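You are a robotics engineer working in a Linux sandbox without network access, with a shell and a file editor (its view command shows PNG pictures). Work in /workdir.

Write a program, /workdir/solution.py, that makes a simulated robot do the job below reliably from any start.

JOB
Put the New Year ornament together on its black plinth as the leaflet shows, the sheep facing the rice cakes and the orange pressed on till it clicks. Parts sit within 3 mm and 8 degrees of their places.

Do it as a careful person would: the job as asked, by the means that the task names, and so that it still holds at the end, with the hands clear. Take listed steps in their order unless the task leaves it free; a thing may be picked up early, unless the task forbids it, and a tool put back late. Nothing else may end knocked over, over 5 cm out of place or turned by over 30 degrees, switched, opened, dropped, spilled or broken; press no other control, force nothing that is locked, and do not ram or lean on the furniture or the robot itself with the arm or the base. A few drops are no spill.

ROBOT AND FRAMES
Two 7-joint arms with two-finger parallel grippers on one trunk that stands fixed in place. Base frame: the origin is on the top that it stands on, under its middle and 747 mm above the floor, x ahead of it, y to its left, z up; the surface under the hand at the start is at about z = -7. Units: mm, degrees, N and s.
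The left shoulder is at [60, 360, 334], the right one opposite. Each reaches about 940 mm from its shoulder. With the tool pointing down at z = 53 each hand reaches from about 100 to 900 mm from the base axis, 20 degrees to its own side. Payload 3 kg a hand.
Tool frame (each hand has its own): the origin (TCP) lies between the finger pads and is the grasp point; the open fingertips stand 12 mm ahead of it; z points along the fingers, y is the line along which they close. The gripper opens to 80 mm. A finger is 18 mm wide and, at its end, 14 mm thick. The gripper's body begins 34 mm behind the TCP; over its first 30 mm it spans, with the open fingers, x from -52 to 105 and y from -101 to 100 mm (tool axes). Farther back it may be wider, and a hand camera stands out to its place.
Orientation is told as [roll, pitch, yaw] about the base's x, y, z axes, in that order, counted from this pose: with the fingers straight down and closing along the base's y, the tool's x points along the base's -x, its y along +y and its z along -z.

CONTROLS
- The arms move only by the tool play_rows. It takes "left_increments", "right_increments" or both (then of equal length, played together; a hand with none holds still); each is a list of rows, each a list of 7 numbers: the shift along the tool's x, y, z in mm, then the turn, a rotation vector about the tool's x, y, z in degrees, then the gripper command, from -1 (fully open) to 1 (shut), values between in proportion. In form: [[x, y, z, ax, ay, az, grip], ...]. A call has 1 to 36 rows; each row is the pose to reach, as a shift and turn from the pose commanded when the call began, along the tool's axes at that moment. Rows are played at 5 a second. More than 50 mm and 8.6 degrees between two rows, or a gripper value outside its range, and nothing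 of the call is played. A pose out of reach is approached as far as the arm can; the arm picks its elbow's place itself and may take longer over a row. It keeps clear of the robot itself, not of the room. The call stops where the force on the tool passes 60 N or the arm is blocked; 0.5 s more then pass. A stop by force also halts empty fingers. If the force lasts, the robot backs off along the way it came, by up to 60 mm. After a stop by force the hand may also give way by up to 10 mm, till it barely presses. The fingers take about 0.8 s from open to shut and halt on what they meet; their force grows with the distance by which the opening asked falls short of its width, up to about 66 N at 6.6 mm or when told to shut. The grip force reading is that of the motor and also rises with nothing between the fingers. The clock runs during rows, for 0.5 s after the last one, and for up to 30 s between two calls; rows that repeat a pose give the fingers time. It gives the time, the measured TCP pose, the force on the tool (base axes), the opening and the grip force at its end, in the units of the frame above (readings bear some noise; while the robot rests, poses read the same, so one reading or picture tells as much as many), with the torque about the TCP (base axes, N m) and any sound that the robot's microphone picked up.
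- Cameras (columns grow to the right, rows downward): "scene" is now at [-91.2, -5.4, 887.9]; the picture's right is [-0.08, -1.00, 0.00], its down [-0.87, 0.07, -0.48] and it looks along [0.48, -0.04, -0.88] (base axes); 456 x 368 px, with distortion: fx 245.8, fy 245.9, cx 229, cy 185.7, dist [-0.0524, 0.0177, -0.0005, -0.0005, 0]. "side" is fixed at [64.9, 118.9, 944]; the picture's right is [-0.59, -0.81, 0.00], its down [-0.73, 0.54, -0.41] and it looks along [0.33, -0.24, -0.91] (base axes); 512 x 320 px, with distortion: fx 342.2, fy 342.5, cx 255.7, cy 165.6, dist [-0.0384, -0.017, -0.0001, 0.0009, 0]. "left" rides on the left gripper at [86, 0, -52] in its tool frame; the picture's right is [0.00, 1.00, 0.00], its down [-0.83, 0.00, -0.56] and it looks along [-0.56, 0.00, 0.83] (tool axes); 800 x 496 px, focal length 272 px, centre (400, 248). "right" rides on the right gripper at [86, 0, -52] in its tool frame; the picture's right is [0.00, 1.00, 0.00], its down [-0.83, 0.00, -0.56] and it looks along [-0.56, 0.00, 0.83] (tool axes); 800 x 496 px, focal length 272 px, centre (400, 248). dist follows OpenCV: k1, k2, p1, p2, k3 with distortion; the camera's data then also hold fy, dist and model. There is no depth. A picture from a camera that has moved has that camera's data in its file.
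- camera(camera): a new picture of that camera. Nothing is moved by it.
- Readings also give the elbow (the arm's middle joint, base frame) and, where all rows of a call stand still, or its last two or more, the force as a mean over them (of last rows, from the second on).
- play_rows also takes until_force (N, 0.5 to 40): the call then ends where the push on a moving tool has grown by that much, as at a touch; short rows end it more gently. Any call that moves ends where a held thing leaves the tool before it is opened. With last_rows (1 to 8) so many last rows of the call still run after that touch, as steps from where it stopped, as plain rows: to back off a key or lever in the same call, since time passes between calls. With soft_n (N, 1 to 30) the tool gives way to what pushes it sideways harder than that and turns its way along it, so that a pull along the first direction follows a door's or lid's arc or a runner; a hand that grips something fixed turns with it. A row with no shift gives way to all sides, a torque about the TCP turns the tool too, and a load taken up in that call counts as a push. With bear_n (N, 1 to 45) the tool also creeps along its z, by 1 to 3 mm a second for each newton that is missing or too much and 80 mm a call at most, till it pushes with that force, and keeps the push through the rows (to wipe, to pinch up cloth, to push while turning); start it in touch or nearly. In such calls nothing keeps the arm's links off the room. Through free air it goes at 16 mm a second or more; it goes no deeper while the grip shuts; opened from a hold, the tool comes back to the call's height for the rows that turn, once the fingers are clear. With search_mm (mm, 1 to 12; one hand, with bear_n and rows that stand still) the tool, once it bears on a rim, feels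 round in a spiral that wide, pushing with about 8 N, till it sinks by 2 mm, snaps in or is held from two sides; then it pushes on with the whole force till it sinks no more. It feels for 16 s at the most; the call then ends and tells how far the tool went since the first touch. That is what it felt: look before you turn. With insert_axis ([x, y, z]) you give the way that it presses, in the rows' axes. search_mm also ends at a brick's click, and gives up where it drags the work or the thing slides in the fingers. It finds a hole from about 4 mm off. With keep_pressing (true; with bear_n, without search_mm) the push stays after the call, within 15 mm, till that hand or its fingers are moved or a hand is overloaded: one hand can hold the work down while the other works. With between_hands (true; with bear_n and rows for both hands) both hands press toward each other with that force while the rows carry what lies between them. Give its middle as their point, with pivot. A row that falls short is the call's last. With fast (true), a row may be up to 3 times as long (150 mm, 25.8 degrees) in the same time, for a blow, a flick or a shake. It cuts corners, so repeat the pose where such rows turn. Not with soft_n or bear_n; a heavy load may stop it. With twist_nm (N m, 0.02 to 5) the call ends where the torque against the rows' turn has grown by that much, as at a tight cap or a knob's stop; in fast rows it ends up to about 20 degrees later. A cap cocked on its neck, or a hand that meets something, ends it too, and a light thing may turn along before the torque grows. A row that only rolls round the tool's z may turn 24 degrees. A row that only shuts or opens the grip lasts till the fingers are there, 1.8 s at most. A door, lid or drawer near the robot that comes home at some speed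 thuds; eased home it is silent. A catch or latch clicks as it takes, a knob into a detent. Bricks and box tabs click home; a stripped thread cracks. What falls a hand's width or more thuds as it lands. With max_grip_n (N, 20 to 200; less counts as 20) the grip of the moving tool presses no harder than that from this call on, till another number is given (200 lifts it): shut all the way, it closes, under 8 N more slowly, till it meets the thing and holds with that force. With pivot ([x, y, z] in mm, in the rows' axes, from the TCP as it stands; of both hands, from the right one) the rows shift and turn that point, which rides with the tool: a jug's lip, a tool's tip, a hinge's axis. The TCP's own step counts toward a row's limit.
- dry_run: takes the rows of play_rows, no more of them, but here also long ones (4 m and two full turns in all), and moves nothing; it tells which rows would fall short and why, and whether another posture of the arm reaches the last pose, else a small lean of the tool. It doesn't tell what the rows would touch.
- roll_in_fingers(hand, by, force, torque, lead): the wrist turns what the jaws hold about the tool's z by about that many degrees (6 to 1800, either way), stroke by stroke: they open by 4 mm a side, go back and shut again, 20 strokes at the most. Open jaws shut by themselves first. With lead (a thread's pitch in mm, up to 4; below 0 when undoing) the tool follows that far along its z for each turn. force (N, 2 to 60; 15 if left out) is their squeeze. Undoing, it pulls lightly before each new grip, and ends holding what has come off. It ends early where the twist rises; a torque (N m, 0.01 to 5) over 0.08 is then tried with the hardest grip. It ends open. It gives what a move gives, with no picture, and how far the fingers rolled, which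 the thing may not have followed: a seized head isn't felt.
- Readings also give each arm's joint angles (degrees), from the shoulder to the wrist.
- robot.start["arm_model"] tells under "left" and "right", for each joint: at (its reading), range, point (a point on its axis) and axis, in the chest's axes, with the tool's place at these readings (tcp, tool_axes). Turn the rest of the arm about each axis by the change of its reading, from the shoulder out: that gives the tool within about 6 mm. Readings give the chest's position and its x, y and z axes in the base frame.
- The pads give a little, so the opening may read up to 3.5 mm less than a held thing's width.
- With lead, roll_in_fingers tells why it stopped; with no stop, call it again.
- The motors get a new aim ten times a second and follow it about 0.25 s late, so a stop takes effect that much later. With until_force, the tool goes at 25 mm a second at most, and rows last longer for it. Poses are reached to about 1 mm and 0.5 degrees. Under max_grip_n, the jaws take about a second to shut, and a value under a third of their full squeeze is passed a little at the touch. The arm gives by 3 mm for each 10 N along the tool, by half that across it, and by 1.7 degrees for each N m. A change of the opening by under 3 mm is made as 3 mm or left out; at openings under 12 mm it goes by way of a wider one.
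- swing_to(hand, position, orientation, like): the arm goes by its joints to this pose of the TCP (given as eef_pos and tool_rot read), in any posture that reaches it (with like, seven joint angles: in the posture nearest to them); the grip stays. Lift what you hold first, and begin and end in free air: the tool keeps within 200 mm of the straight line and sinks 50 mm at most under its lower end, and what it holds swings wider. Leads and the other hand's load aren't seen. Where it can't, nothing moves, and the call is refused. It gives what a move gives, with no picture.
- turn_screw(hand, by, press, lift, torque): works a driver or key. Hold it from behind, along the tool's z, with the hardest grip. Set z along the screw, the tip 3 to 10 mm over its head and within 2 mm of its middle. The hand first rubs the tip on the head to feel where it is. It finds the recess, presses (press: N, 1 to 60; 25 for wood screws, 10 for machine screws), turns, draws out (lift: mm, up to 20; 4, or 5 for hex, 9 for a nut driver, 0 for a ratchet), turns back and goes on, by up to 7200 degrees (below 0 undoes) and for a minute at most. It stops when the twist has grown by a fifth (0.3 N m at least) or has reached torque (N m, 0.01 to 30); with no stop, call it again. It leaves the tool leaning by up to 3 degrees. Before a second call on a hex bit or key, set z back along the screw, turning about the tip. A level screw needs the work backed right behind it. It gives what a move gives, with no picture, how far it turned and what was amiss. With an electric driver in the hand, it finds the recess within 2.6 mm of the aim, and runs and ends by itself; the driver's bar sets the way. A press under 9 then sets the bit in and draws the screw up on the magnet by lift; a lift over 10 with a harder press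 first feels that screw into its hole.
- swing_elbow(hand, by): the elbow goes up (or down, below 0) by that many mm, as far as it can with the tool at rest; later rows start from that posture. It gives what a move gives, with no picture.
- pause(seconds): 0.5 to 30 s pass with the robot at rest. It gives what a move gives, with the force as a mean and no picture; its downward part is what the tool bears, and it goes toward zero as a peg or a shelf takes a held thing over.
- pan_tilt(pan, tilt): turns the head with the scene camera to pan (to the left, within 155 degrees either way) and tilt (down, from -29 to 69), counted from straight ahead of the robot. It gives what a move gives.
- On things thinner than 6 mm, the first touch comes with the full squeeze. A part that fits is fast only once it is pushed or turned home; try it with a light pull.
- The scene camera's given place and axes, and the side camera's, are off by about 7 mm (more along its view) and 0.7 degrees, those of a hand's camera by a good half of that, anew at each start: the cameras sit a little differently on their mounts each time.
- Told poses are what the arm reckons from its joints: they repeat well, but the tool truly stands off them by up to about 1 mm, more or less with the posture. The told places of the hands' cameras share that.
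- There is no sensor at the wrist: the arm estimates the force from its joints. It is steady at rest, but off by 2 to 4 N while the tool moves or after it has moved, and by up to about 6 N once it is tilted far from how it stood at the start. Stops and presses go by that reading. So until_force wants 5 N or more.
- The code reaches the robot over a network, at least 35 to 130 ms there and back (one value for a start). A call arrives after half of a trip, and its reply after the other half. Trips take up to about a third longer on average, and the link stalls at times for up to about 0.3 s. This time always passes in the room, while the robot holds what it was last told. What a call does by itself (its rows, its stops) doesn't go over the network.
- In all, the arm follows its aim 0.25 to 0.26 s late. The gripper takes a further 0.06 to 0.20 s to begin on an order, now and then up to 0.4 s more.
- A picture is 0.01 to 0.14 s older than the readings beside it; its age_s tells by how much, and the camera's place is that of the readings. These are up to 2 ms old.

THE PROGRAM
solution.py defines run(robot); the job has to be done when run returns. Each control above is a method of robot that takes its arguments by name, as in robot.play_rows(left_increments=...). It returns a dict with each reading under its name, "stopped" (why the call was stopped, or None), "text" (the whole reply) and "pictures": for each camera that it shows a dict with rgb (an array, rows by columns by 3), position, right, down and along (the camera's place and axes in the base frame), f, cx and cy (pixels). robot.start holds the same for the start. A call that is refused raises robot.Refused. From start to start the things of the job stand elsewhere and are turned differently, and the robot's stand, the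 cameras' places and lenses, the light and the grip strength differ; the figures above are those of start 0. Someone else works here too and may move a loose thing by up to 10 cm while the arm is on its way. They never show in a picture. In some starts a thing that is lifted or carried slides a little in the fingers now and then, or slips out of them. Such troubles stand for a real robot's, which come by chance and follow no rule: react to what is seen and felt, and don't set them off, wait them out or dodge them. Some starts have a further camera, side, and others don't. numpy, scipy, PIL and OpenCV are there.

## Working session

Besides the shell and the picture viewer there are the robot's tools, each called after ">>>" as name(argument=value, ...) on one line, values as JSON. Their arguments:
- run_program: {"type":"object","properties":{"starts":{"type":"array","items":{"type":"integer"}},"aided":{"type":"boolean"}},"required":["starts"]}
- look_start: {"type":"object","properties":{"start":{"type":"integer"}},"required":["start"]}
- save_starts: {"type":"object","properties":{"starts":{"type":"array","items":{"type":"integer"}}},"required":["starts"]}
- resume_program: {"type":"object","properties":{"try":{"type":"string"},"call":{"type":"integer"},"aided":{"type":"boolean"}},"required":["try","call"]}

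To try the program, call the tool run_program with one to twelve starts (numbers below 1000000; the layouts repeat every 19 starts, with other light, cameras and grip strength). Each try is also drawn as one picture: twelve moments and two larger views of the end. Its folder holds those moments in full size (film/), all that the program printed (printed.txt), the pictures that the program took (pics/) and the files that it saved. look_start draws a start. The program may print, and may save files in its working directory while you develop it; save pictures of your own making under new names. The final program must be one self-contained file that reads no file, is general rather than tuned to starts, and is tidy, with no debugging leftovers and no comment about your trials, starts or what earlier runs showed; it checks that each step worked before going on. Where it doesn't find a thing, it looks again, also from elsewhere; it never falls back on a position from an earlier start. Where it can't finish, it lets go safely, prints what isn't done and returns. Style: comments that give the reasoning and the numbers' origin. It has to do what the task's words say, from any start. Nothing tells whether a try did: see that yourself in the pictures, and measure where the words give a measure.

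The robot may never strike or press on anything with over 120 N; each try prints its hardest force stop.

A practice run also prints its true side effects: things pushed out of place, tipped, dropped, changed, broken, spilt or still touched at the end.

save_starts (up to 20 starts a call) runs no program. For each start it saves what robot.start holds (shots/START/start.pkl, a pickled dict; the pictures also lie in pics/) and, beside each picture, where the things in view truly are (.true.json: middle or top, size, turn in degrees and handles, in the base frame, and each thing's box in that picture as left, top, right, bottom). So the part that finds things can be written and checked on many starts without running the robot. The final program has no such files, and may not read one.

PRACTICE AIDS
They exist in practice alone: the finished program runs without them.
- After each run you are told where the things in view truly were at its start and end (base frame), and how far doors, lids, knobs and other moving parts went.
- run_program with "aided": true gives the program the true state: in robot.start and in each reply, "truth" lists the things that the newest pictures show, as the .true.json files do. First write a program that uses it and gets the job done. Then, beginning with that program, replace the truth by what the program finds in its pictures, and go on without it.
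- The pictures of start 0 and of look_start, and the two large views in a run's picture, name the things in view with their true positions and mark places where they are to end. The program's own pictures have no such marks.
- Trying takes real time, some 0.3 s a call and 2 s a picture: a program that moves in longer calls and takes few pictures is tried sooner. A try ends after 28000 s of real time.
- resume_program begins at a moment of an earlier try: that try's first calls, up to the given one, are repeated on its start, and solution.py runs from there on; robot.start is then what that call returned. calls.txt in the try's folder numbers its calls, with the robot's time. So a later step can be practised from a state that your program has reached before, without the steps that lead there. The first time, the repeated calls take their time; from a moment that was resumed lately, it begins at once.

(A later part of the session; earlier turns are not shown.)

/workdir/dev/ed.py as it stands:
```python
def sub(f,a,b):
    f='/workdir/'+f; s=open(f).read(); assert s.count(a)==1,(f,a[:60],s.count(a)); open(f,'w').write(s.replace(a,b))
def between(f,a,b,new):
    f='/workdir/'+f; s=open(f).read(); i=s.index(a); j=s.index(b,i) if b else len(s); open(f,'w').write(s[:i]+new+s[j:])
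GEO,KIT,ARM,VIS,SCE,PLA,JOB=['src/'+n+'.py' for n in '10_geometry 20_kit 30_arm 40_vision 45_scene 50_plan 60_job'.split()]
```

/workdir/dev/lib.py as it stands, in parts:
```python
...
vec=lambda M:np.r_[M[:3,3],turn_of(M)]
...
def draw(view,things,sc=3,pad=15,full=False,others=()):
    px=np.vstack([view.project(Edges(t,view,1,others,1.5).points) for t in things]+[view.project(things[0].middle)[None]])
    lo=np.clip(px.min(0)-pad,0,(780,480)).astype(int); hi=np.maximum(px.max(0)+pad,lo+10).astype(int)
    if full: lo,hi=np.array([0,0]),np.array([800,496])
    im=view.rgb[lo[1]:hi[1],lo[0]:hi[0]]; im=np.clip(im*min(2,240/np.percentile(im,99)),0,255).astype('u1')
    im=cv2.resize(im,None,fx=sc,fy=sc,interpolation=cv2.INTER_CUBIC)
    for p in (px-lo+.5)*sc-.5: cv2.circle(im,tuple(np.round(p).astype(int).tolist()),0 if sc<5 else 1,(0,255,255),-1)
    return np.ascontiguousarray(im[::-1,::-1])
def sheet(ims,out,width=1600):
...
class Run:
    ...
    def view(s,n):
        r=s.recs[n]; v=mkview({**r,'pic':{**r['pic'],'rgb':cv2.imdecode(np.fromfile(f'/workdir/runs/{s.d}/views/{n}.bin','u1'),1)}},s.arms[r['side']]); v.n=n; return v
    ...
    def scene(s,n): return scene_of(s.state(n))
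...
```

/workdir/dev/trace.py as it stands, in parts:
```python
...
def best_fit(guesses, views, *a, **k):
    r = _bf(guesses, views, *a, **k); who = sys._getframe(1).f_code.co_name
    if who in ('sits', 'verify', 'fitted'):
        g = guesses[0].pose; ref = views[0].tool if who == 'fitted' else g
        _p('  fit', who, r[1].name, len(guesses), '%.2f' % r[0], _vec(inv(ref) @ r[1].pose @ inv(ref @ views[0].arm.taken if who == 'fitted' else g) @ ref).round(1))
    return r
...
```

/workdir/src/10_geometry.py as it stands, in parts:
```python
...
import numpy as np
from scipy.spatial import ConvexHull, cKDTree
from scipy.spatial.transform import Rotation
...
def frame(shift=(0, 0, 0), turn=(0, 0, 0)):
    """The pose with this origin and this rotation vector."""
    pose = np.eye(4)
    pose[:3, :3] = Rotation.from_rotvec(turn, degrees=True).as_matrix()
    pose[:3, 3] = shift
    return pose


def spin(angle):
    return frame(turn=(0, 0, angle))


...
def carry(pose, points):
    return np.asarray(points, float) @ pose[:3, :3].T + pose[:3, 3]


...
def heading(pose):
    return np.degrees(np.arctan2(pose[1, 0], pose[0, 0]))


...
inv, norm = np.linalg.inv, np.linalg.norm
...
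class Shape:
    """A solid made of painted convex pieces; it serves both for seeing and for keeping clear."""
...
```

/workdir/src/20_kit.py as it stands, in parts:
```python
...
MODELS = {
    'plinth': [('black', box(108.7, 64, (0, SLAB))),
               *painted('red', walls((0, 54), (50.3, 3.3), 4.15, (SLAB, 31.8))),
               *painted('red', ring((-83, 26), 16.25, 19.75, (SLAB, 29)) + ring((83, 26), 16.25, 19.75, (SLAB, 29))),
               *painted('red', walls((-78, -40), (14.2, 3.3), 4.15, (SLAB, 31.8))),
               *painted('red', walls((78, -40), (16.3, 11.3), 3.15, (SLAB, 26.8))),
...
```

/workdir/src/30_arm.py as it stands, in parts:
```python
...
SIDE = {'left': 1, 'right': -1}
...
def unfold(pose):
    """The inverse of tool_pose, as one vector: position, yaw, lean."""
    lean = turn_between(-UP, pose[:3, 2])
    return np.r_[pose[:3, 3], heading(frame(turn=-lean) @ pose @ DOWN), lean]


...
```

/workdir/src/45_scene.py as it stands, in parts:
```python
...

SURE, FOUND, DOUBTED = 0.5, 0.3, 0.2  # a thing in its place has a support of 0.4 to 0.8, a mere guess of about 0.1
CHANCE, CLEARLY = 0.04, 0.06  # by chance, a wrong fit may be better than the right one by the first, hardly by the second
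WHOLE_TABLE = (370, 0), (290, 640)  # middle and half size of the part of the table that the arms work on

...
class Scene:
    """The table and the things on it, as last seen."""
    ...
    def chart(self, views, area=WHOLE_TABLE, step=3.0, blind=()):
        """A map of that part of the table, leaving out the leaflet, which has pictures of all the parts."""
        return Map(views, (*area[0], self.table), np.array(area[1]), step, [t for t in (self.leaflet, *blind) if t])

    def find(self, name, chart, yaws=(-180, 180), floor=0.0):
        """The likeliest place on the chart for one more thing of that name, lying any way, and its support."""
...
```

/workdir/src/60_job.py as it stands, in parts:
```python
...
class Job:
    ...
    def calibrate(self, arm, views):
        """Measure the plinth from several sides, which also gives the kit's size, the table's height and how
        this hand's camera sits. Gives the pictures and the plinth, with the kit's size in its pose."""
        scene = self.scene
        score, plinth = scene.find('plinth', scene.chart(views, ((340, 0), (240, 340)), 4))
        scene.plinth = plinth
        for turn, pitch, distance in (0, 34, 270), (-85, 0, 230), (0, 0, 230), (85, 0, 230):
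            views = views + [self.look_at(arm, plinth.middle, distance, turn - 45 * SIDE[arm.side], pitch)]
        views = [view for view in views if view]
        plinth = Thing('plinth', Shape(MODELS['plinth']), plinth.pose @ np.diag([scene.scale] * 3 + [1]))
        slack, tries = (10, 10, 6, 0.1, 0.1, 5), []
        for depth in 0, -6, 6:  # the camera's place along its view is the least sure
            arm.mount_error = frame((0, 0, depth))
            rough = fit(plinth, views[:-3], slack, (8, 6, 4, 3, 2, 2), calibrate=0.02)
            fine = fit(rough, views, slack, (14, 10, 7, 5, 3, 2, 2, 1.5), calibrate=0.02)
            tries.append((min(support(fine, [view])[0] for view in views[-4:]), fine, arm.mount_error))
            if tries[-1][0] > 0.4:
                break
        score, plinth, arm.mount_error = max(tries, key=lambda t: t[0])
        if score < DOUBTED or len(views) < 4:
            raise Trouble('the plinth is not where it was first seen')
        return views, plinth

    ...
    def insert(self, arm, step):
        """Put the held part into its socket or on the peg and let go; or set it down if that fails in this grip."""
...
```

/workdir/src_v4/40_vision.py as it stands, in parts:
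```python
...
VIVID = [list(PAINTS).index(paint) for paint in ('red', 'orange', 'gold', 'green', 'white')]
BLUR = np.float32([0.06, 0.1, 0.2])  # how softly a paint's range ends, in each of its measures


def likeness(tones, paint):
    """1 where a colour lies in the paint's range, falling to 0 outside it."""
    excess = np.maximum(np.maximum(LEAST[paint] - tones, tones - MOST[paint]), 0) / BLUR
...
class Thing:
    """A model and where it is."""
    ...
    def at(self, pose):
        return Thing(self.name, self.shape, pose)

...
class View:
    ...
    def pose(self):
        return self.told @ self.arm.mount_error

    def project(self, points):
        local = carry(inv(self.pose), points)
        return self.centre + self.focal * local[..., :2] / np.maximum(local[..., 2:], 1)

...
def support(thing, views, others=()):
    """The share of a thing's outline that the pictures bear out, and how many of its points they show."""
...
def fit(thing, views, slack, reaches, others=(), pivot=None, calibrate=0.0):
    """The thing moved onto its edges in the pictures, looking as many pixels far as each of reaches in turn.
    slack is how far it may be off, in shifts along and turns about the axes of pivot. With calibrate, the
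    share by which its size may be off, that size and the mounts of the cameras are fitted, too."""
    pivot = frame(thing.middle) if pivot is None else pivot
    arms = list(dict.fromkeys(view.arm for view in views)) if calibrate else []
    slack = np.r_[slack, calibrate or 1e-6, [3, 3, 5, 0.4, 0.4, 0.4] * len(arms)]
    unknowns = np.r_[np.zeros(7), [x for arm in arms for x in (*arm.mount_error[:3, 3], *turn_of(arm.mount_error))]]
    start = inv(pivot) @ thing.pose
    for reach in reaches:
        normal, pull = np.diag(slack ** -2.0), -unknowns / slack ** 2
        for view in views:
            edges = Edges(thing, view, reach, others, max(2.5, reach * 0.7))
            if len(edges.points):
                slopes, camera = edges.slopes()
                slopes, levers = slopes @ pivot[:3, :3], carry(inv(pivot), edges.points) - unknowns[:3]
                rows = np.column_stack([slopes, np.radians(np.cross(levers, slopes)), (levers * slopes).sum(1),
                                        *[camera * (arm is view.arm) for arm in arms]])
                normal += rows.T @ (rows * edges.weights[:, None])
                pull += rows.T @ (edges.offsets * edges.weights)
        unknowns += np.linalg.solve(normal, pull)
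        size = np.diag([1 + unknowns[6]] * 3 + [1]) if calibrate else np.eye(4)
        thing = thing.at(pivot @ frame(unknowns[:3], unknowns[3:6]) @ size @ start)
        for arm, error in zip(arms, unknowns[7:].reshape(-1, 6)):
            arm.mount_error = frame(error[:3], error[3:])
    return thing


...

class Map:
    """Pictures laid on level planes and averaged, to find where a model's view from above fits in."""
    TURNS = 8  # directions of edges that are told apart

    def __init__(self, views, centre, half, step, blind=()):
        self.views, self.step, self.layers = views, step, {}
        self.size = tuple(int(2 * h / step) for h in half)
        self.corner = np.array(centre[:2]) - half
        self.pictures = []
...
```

```bash
cd /workdir && export OMP_NUM_THREADS=1 OPENBLAS_NUM_THREADS=1; cat > /tmp/q.py <<'EOF'
exec(open('/workdir/dev/lib.py').read())
R=Run('020_start35'); arm=R.arms['left']; arm.mount_error=np.eye(4)
sc=R.scene(4); views=[R.view(n) for n in range(5)]; plinth=sc.plinth
plinth = Thing('plinth', Shape(MODELS['plinth']), plinth.pose @ np.diag([sc.scale] * 3 + [1]))
slack = (10, 10, 6, 0.1, 0.1, 5); ims=[]
for depth in 0,-6,6:
    arm.mount_error = frame((0, 0, depth))
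    rough = fit(plinth, views[:-3], slack, (8, 6, 4, 3, 2, 2), calibrate=0.02)
    fine = fit(rough, views, slack, (14, 10, 7, 5, 3, 2, 2, 1.5), calibrate=0.02)
    print(np.array([support(fine,[v])[0] for v in views]),fine.pose[:3,3],norm(fine.pose[:3,0]),vec(arm.mount_error))
    if depth==0: ims=[draw(v,[fine],3) for v in views[1:]]
sheet(ims,'v/a.png'); print([t for t in R.recs[2]['truth'] if 'plinth' in t['name']][0])
EOF
python3 /tmp/q.py | cut -c1-300
```

```text
[0.64 0.59 0.28 0.04 0.58] [283.78 112.33  -3.99] 0.9289299220502898 [ 4.2   3.46 -4.71  0.03 -0.32 -0.07]
[0.64 0.59 0.28 0.04 0.58] [283.81 112.39  -3.95] 0.9289456830912962 [ 4.19  3.56 -4.74  0.04 -0.31 -0.06]
[0.64 0.59 0.28 0.04 0.57] [283.76 112.26  -3.96] 0.9288700847752449 [ 4.19  3.39 -4.76  0.02 -0.33 -0.07]
{'name': 'ornament plinth', 'centre': [285.0, 115.0, 41.0], 'size': [205.0, 121.0, 97.0], 'yaw': 17.0, 'tilt': 0, 'foot_top_z': [-8.0, 89.0]}
```

View /workdir/v/a.png

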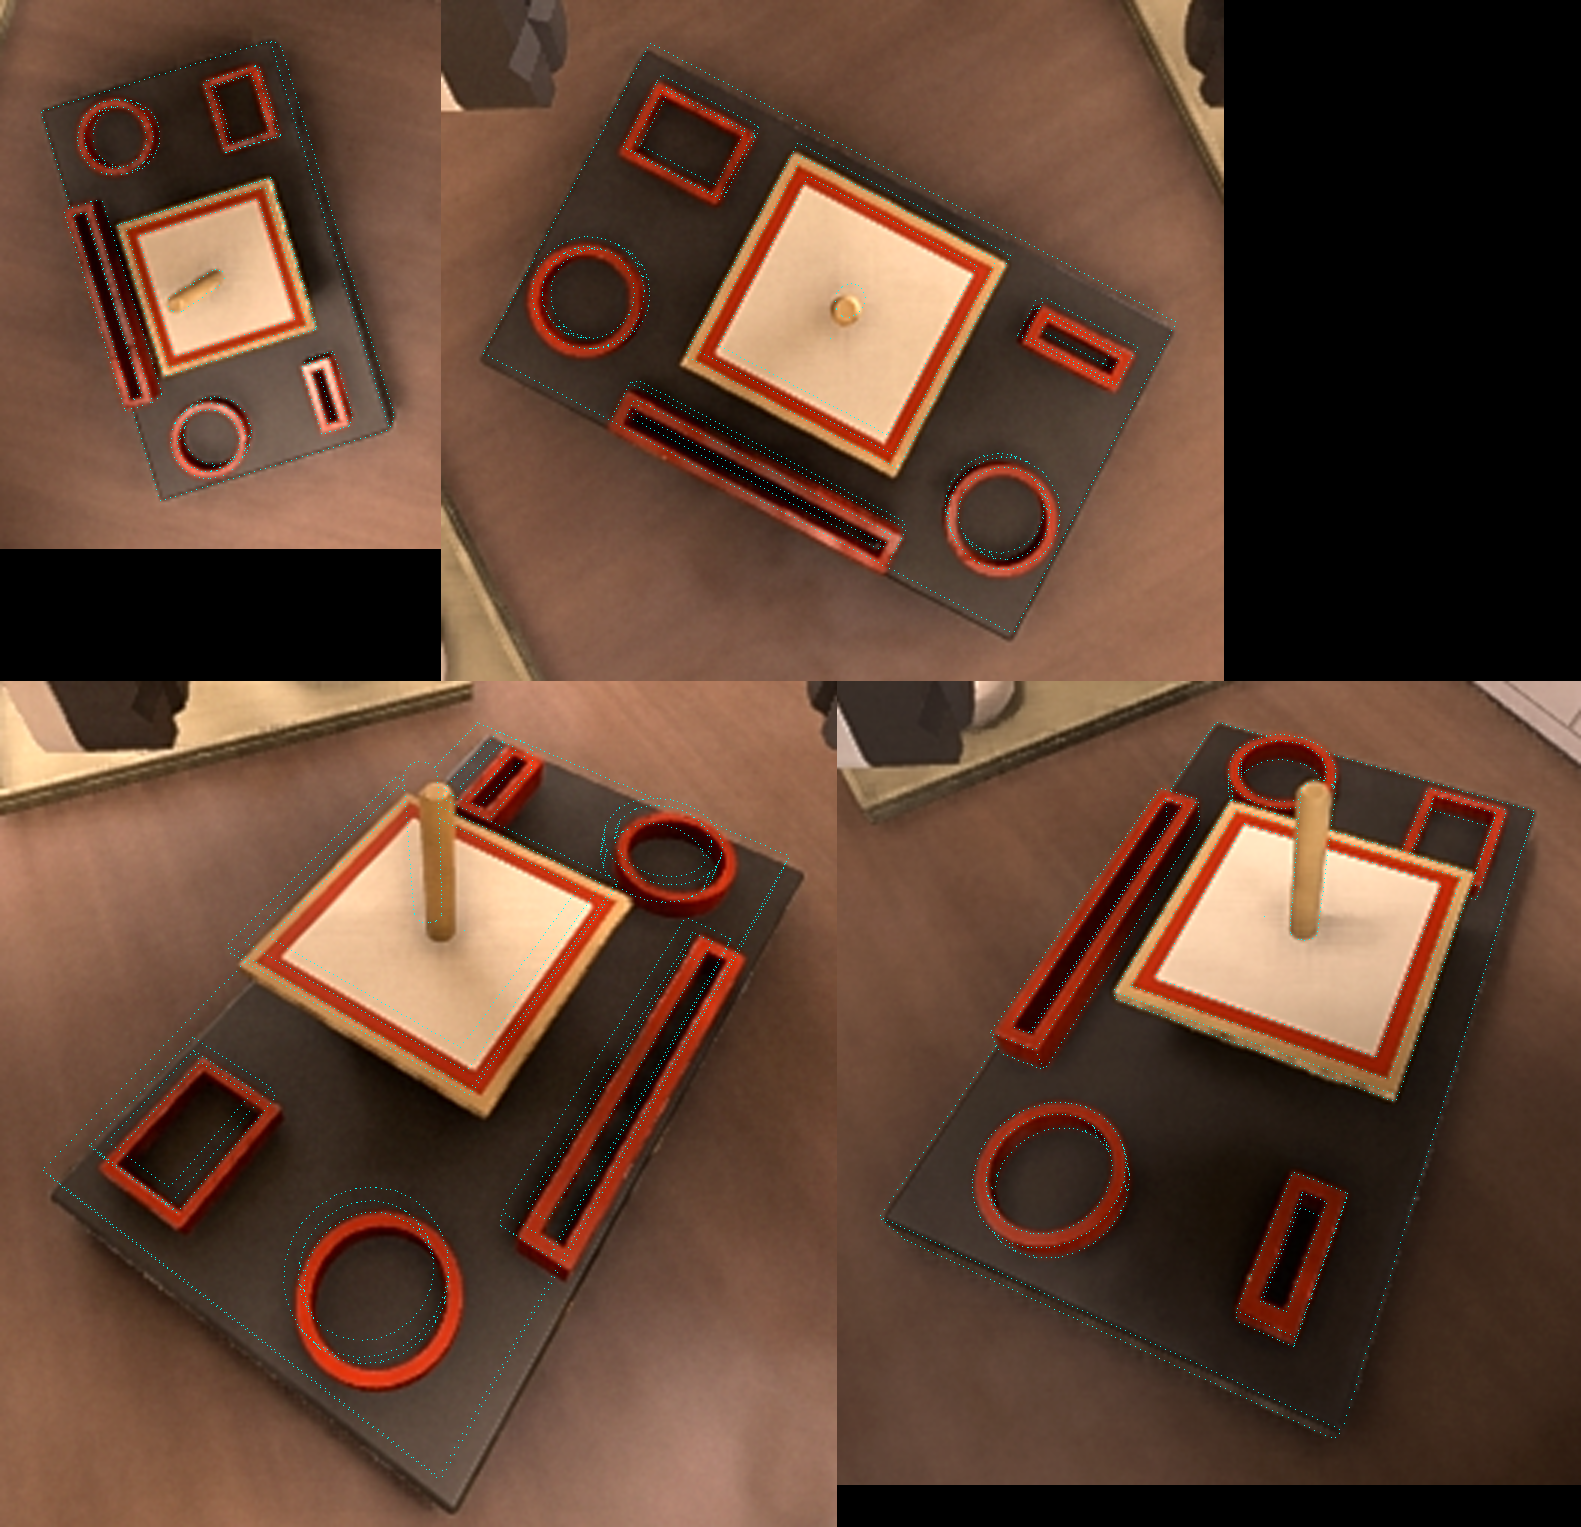

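```bash
cd /workdir && export OMP_NUM_THREADS=1 OPENBLAS_NUM_THREADS=1; grep -h "< calibrate" runs/01[2-9]*/trace.txt runs/02*/trace.txt | sed -E 's/.*\) \[/[/' | python3 -c "
import sys,numpy as np
a=np.array([list(map(float,l.strip()[1:-1].split())) for l in sys.stdin]); print(len(a),a.mean(0).round(2),a.std(0).round(2),np.abs(a).max(0))"
cat > /tmp/e1.py <<'EOF'
import sys; sys.path.insert(0,'/workdir/dev')
from ed import *
between(JOB,'''        plinth = Thing('plinth', Shape(MODELS['plinth']), plinth.pose @ np.diag''','''        if score < DOUBTED or len(views) < 4''','''        score, plinth = calibrated(Thing('plinth', Shape(MODELS['plinth']), plinth.pose @ np.diag([scene.scale] * 3 + [1])), views)
''')
sub(VIS,'''class Map:''','''def calibrated(thing, views):
    """Fit a level thing, its size and the mount of the camera to pictures from several sides; gives the support in the
    poorest of them, and the thing. A mount may be 10 mm off, too far for the edges to pull it in. So the thing is first
    found in each picture by itself, and all is then set to bring its corners to where they were found."""
    arm, corners = views[0].arm, thing.shape.corners[::10]
    guesses = [thing.at(frame((x, y, 0)) @ thing.pose) for x in (-12, -4, 4, 12) for y in (-12, -4, 4, 12)]
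    finds = [(view, *best_fit(guesses, [view], (8, 8, 12, 0.5, 0.5, 3), 9)) for view in views]
    marks = [(view, view.project(carry(seen.pose, corners))) for view, score, seen in finds if score > FOUND]

    def posed(unknowns):
        arm.mount_error = frame(unknowns[5:8], unknowns[8:])
        return thing.at(frame(unknowns[:3]) @ thing.pose @ spin(unknowns[3]) @ np.diag([1 + unknowns[4]] * 3 + [1]))

    def misses(unknowns):
        points = carry(posed(unknowns).pose, corners)
        return np.concatenate([unknowns / (20, 20, 6, 5, 0.02, *MOUNT_SLACK)] + [(view.project(points) - at).ravel() for view, at in marks])

    thing = posed(least_squares(misses, np.zeros(11), loss='soft_l1').x)
    thing = fit(thing, views, (10, 10, 6, 0.1, 0.1, 5), (5, 4, 3, 2, 2, 1.5), calibrate=0.02)
    return min(support(thing, [view])[0] for view in views), thing


class Map:''')
sub(VIS,"[3, 3, 5, 0.4, 0.4, 0.4] * len(arms)","MOUNT_SLACK * len(arms)")
sub(VIS,'''in each of its measures
''','''in each of its measures
MOUNT_SLACK = [3, 3, 5, 0.4, 0.4, 0.4]  # how far a hand's camera is off its told pose, as the robot's description has it
SURE, FOUND, DOUBTED = 0.5, 0.3, 0.2  # a thing in its place has a support of 0.4 to 0.8, a mere guess of about 0.1
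CHANCE, CLEARLY = 0.04, 0.06  # by chance, a wrong fit may be better than the right one by the first, hardly by the second
''')
between(SCE,'SURE, FOUND, DOUBTED =','WHOLE_TABLE =','')
sub(GEO,"from scipy.spatial import","from scipy.optimize import least_squares\nfrom scipy.spatial import")
sub(JOB,"plinth.pose @ np.diag([scene.scale] * 3 + [1])), views)","level), views)")
sub(JOB,"        score, plinth = calibrated(","        level = frame(plinth.pose[:3, 3]) @ spin(heading(plinth.pose)) @ np.diag([scene.scale] * 3 + [1])\n        score, plinth = calibrated(")
EOF
python3 /tmp/e1.py; cat > dev/caltest.py <<'EOF'
# caltest.py sigma RUN.. : calibrate again from recorded views, with a synthetic mount error
exec(open('/workdir/dev/lib.py').read())
rng=np.random.default_rng(len(sys.argv)); sig=float(sys.argv[1])
for d in sys.argv[2:]:
    R=Run(d)
    for side in SIDE:
        idx=[k for k,r in enumerate(R.recs[:18]) if r['side']==side][:6]
        idx=idx[:2]+[k for k in idx[2:] if abs(unfold(R.recs[k]['pose'])[3])>5]
        if len(idx)<4: continue
        views=[R.view(k) for k in idx]; arm=R.arms[side]; true=arm.mount_error
        if sig:
            e=frame(rng.normal(0,1,3)*(3,3,5)*sig,rng.normal(0,.3*sig,3))
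            for v in views: v.told=v.told@true@inv(e)
            true=e
        arm.mount_error=np.eye(4); sc=Scene(); sc.leaflet=R.scene(3).leaflet; t0=time.time()
        s0,p=sc.find('plinth',sc.chart(views[:2],((340,0),(240,340)),4))
        level = frame(p.pose[:3, 3]) @ spin(heading(p.pose)) @ np.diag([sc.scale] * 3 + [1])
        s,p=calibrated(Thing('plinth',Shape(MODELS['plinth']),level),views)
        print(d[4:],side[0],len(idx),'%.2f %.2f'%(s0,s),vec(true)[:3].round(),(vec(arm.mount_error)-vec(true)).round(1),'%.3f %.1f'%(norm(p.pose[:3,0])-R.end['scale'],p.pose[2,3]-R.end['table']),round(time.time()-t0),flush=True)
EOF
(python3 dev/caltest.py 1.5 $(cd runs; ls -d 020* | grep -v 35) > /tmp/c2.txt 2>&1 &); python3 dev/caltest.py 0 020_start35 020_start34 020_start37 019_start16;  python3 dev/caltest.py 1.5 $(cd runs; ls -d 019*) | sed -E 's/ +/ /g'; sleep 20; cat /tmp/c2.txt | sed -E 's/ +/ /g'
```

```text
80 [-0.12 -0.38 -0.2  -0.06  0.01 -0.01] [2.75 2.51 5.16 0.23 0.26 0.27] [ 6.7   8.83 15.94  0.69  0.67  0.79]
start35 l 5 0.30 0.59 [ 4.  7. -6.] [ 0.8 -2.6  4.9 -0.4  0.1  0.2] -0.035 -2.0 19
start34 l 6 0.30 0.48 [1. 0. 5.] [ 0.  -0.3  0.6 -0.  -0.  -0. ] -0.002 -0.3 23
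start34 r 6 0.38 0.50 [-1. -0. -2.] [ 0.1  0.4 -0.6  0.1 -0.   0. ] 0.001 0.5 20
start37 l 6 0.61 0.60 [ 0.  1. -2.] [ 0.1 -0.9  1.  -0.1 -0.   0. ] -0.001 -0.8 23
start37 r 5 0.46 0.53 [-5. -1. -0.] [ 1.  -3.9  0.9 -0.3 -0.4 -0.1] -0.001 -1.0 19
start16 l 5 0.37 0.67 [-6.  0.  4.] [ 0.3  0.8 -1.2  0.  -0.1 -0.1] -0.001 1.2 20
start16 r 5 0.38 0.50 [-3. -3.  7.] [ 0.4  1.3 -1.7  0.2 -0.1 -0. ] 0.001 1.6 18
start16 l 5 0.22 0.24 [ -4. 1. -12.] [ 0.9 -1.8 3.6 -0.3 0. -0. ] -0.001 -3.6 21
start16 r 5 0.30 0.50 [ 2. 1. -3.] [-0.5 0.5 0.4 0.1 0.1 -0.1] -0.003 1.1 19
start21 l 6 0.42 0.45 [-0. 11. 6.] [-0.2 -1.2 -0.2 -0.2 0.1 -0. ] 0.003 -1.0 21
start21 r 5 0.41 0.40 [-2. 7. -3.] [-0. -0.1 0.1 -0. 0. -0. ] -0.000 -0.0 20
start24 l 6 0.27 0.04 [-0. -2. 6.] [ 0. 1. -3.6 0.2 -0.1 -0. ] -0.004 5.0 21
start25 l 6 0.27 0.14 [ 2. -5. -14.] [-1.3 -1.3 7.3 0.1 0.1 0. ] -0.001 -6.3 23
start25 r 6 0.51 0.60 [0. 2. 1.] [-0. 0.6 -0.8 0.1 0. -0. ] 0.001 0.6 20
start27 l 6 0.27 0.02 [-1. -3. -7.] [ 0.3 -0.2 4. -0. -0. -0. ] -0.002 -3.2 23
start27 r 4 0.35 0.62 [-5. -5. -2.] [-0.2 0.2 1.1 0. 0. 0. ] -0.002 -0.4 15
start28 l 6 0.37 0.58 [-4. -2. 7.] [-0.1 0.8 -0.7 0.1 0. -0. ] 0.000 0.6 21
start28 r 6 0.45 0.55 [ 1. 2. -11.] [-0.1 -0.6 0. -0.1 0. 0. ] 0.001 -0.5 24
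start29 l 6 0.40 0.58 [-4. -1. 0.] [-0. -0.4 -0.1 -0.1 0. 0. ] 0.002 -0.3 24
start29 r 5 0.47 0.59 [-7. -3. -8.] [ 0.3 0.5 0.2 0.1 -0.1 0. ] -0.003 0.5 19
start26 l 6 0.36 0.02 [ 8. -14. 7.] [ 0.1 1.9 -5. 0.3 -0.1 -0. ] -0.004 7.1 21
start30 l 6 0.47 0.51 [ 8. 0. -4.] [ 0.1 0.1 0.1 0. -0. 0. ] -0.001 0.1 22
start30 r 6 0.45 0.63 [-1. 3. 5.] [ 0.1 -0. -0.4 -0. -0. 0. ] 0.002 -0.0 20
start31 l 6 0.22 0.42 [ 8. -1. 10.] [-0. 0.3 -0.2 0. 0. -0. ] 0.000 0.2 21
start31 r 6 0.43 0.53 [ 1. 7. -7.] [-0. -0.6 0.1 -0.1 0. -0. ] 0.001 -0.4 22
start32 l 6 0.47 0.61 [ 5. 1. -3.] [-0.1 -0.4 0.2 -0. 0. -0. ] 0.000 -0.4 21
start32 r 6 0.43 0.60 [ 4. -1. -9.] [-0. 0.2 -0.5 0. 0. 0. ] 0.002 0.2 22
start33 l 6 0.31 0.58 [-3. 3. 2.] [ 0.1 0.8 -0.5 0.1 -0. 0. ] -0.000 0.8 21
start33 r 6 0.31 0.56 [ 2. 6. -0.] [-0.2 -1. 1. -0.1 0. -0.1] -0.001 -1.0 21
start34 l 6 0.36 0.49 [3. 4. 3.] [ 0.1 -0.6 0.8 -0.1 -0. 0. ] -0.002 -0.5 22
start34 r 6 0.41 0.49 [-3. 3. -5.] [ 0.1 0.4 -0.6 0.1 -0. 0. ] 0.001 0.4 22
start36 l 6 0.46 0.65 [ 3. -12. -7.] [ 0.1 0.1 0.5 0. -0. -0. ] -0.002 -0.0 23
start36 r 5 0.47 0.41 [ 8. -1. -6.] [-0.5 -1.5 2.8 -0.3 -0. -0.1] 0.002 -2.8 19
start37 l 6 0.44 0.60 [-3. -0. 3.] [-0.1 -0.6 0.5 -0.1 0. -0. ] -0.000 -0.7 22
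start37 r 5 0.57 0.53 [ 4. -2. -8.] [ 0.8 -3.7 0.9 -0.3 -0.4 -0.2] -0.001 -0.9 18
start38 l 6 0.45 0.55 [7. 1. 9.] [-0.1 -0. -0.1 0. 0. -0. ] 0.001 -0.1 21
start38 r 6 0.36 0.48 [-6. -2. -1.] [ 0.2 0.4 0.2 0.1 -0. 0. ] -0.002 0.4 22
start39 l 5 0.32 0.41 [-7. -1. -7.] [ 0.5 0.4 0.1 0.1 -0.1 0.1] -0.001 0.3 21
start39 r 6 0.31 0.60 [ 1. -3. 6.] [ 0. -0.2 -0.1 -0. -0. -0. ] 0.001 -0.1 22
start40 l 6 0.53 0.57 [ 5. -4. -5.] [ 0. 2.1 -0.9 0.3 -0. -0. ] -0.003 2.1 21
```

```bash
cd /workdir && ls && wc -l src/* && ls runs 2>/dev/null | tail -30
```

```text
__pycache__
dev
pics
runs
shots
solution.py
src
src_v1
src_v2
src_v3
src_v4
start0
trace.txt
v
views
   181 src/10_geometry.py
    94 src/20_kit.py
   280 src/30_arm.py
   322 src/40_vision.py
   173 src/45_scene.py
   236 src/50_plan.py
   566 src/60_job.py
  1852 total
015_start13
016_start16
016_start17
016_start18
016_start19
016_start20
016_start21
016_start22
016_start23
017_start7
018_start7
019_start16
019_start21
019_start24
019_start25
019_start27
019_start28
019_start29
020_start26
020_start30
020_start31
020_start32
020_start33
020_start34
020_start35
020_start36
020_start37
020_start38
020_start39
020_start40
```

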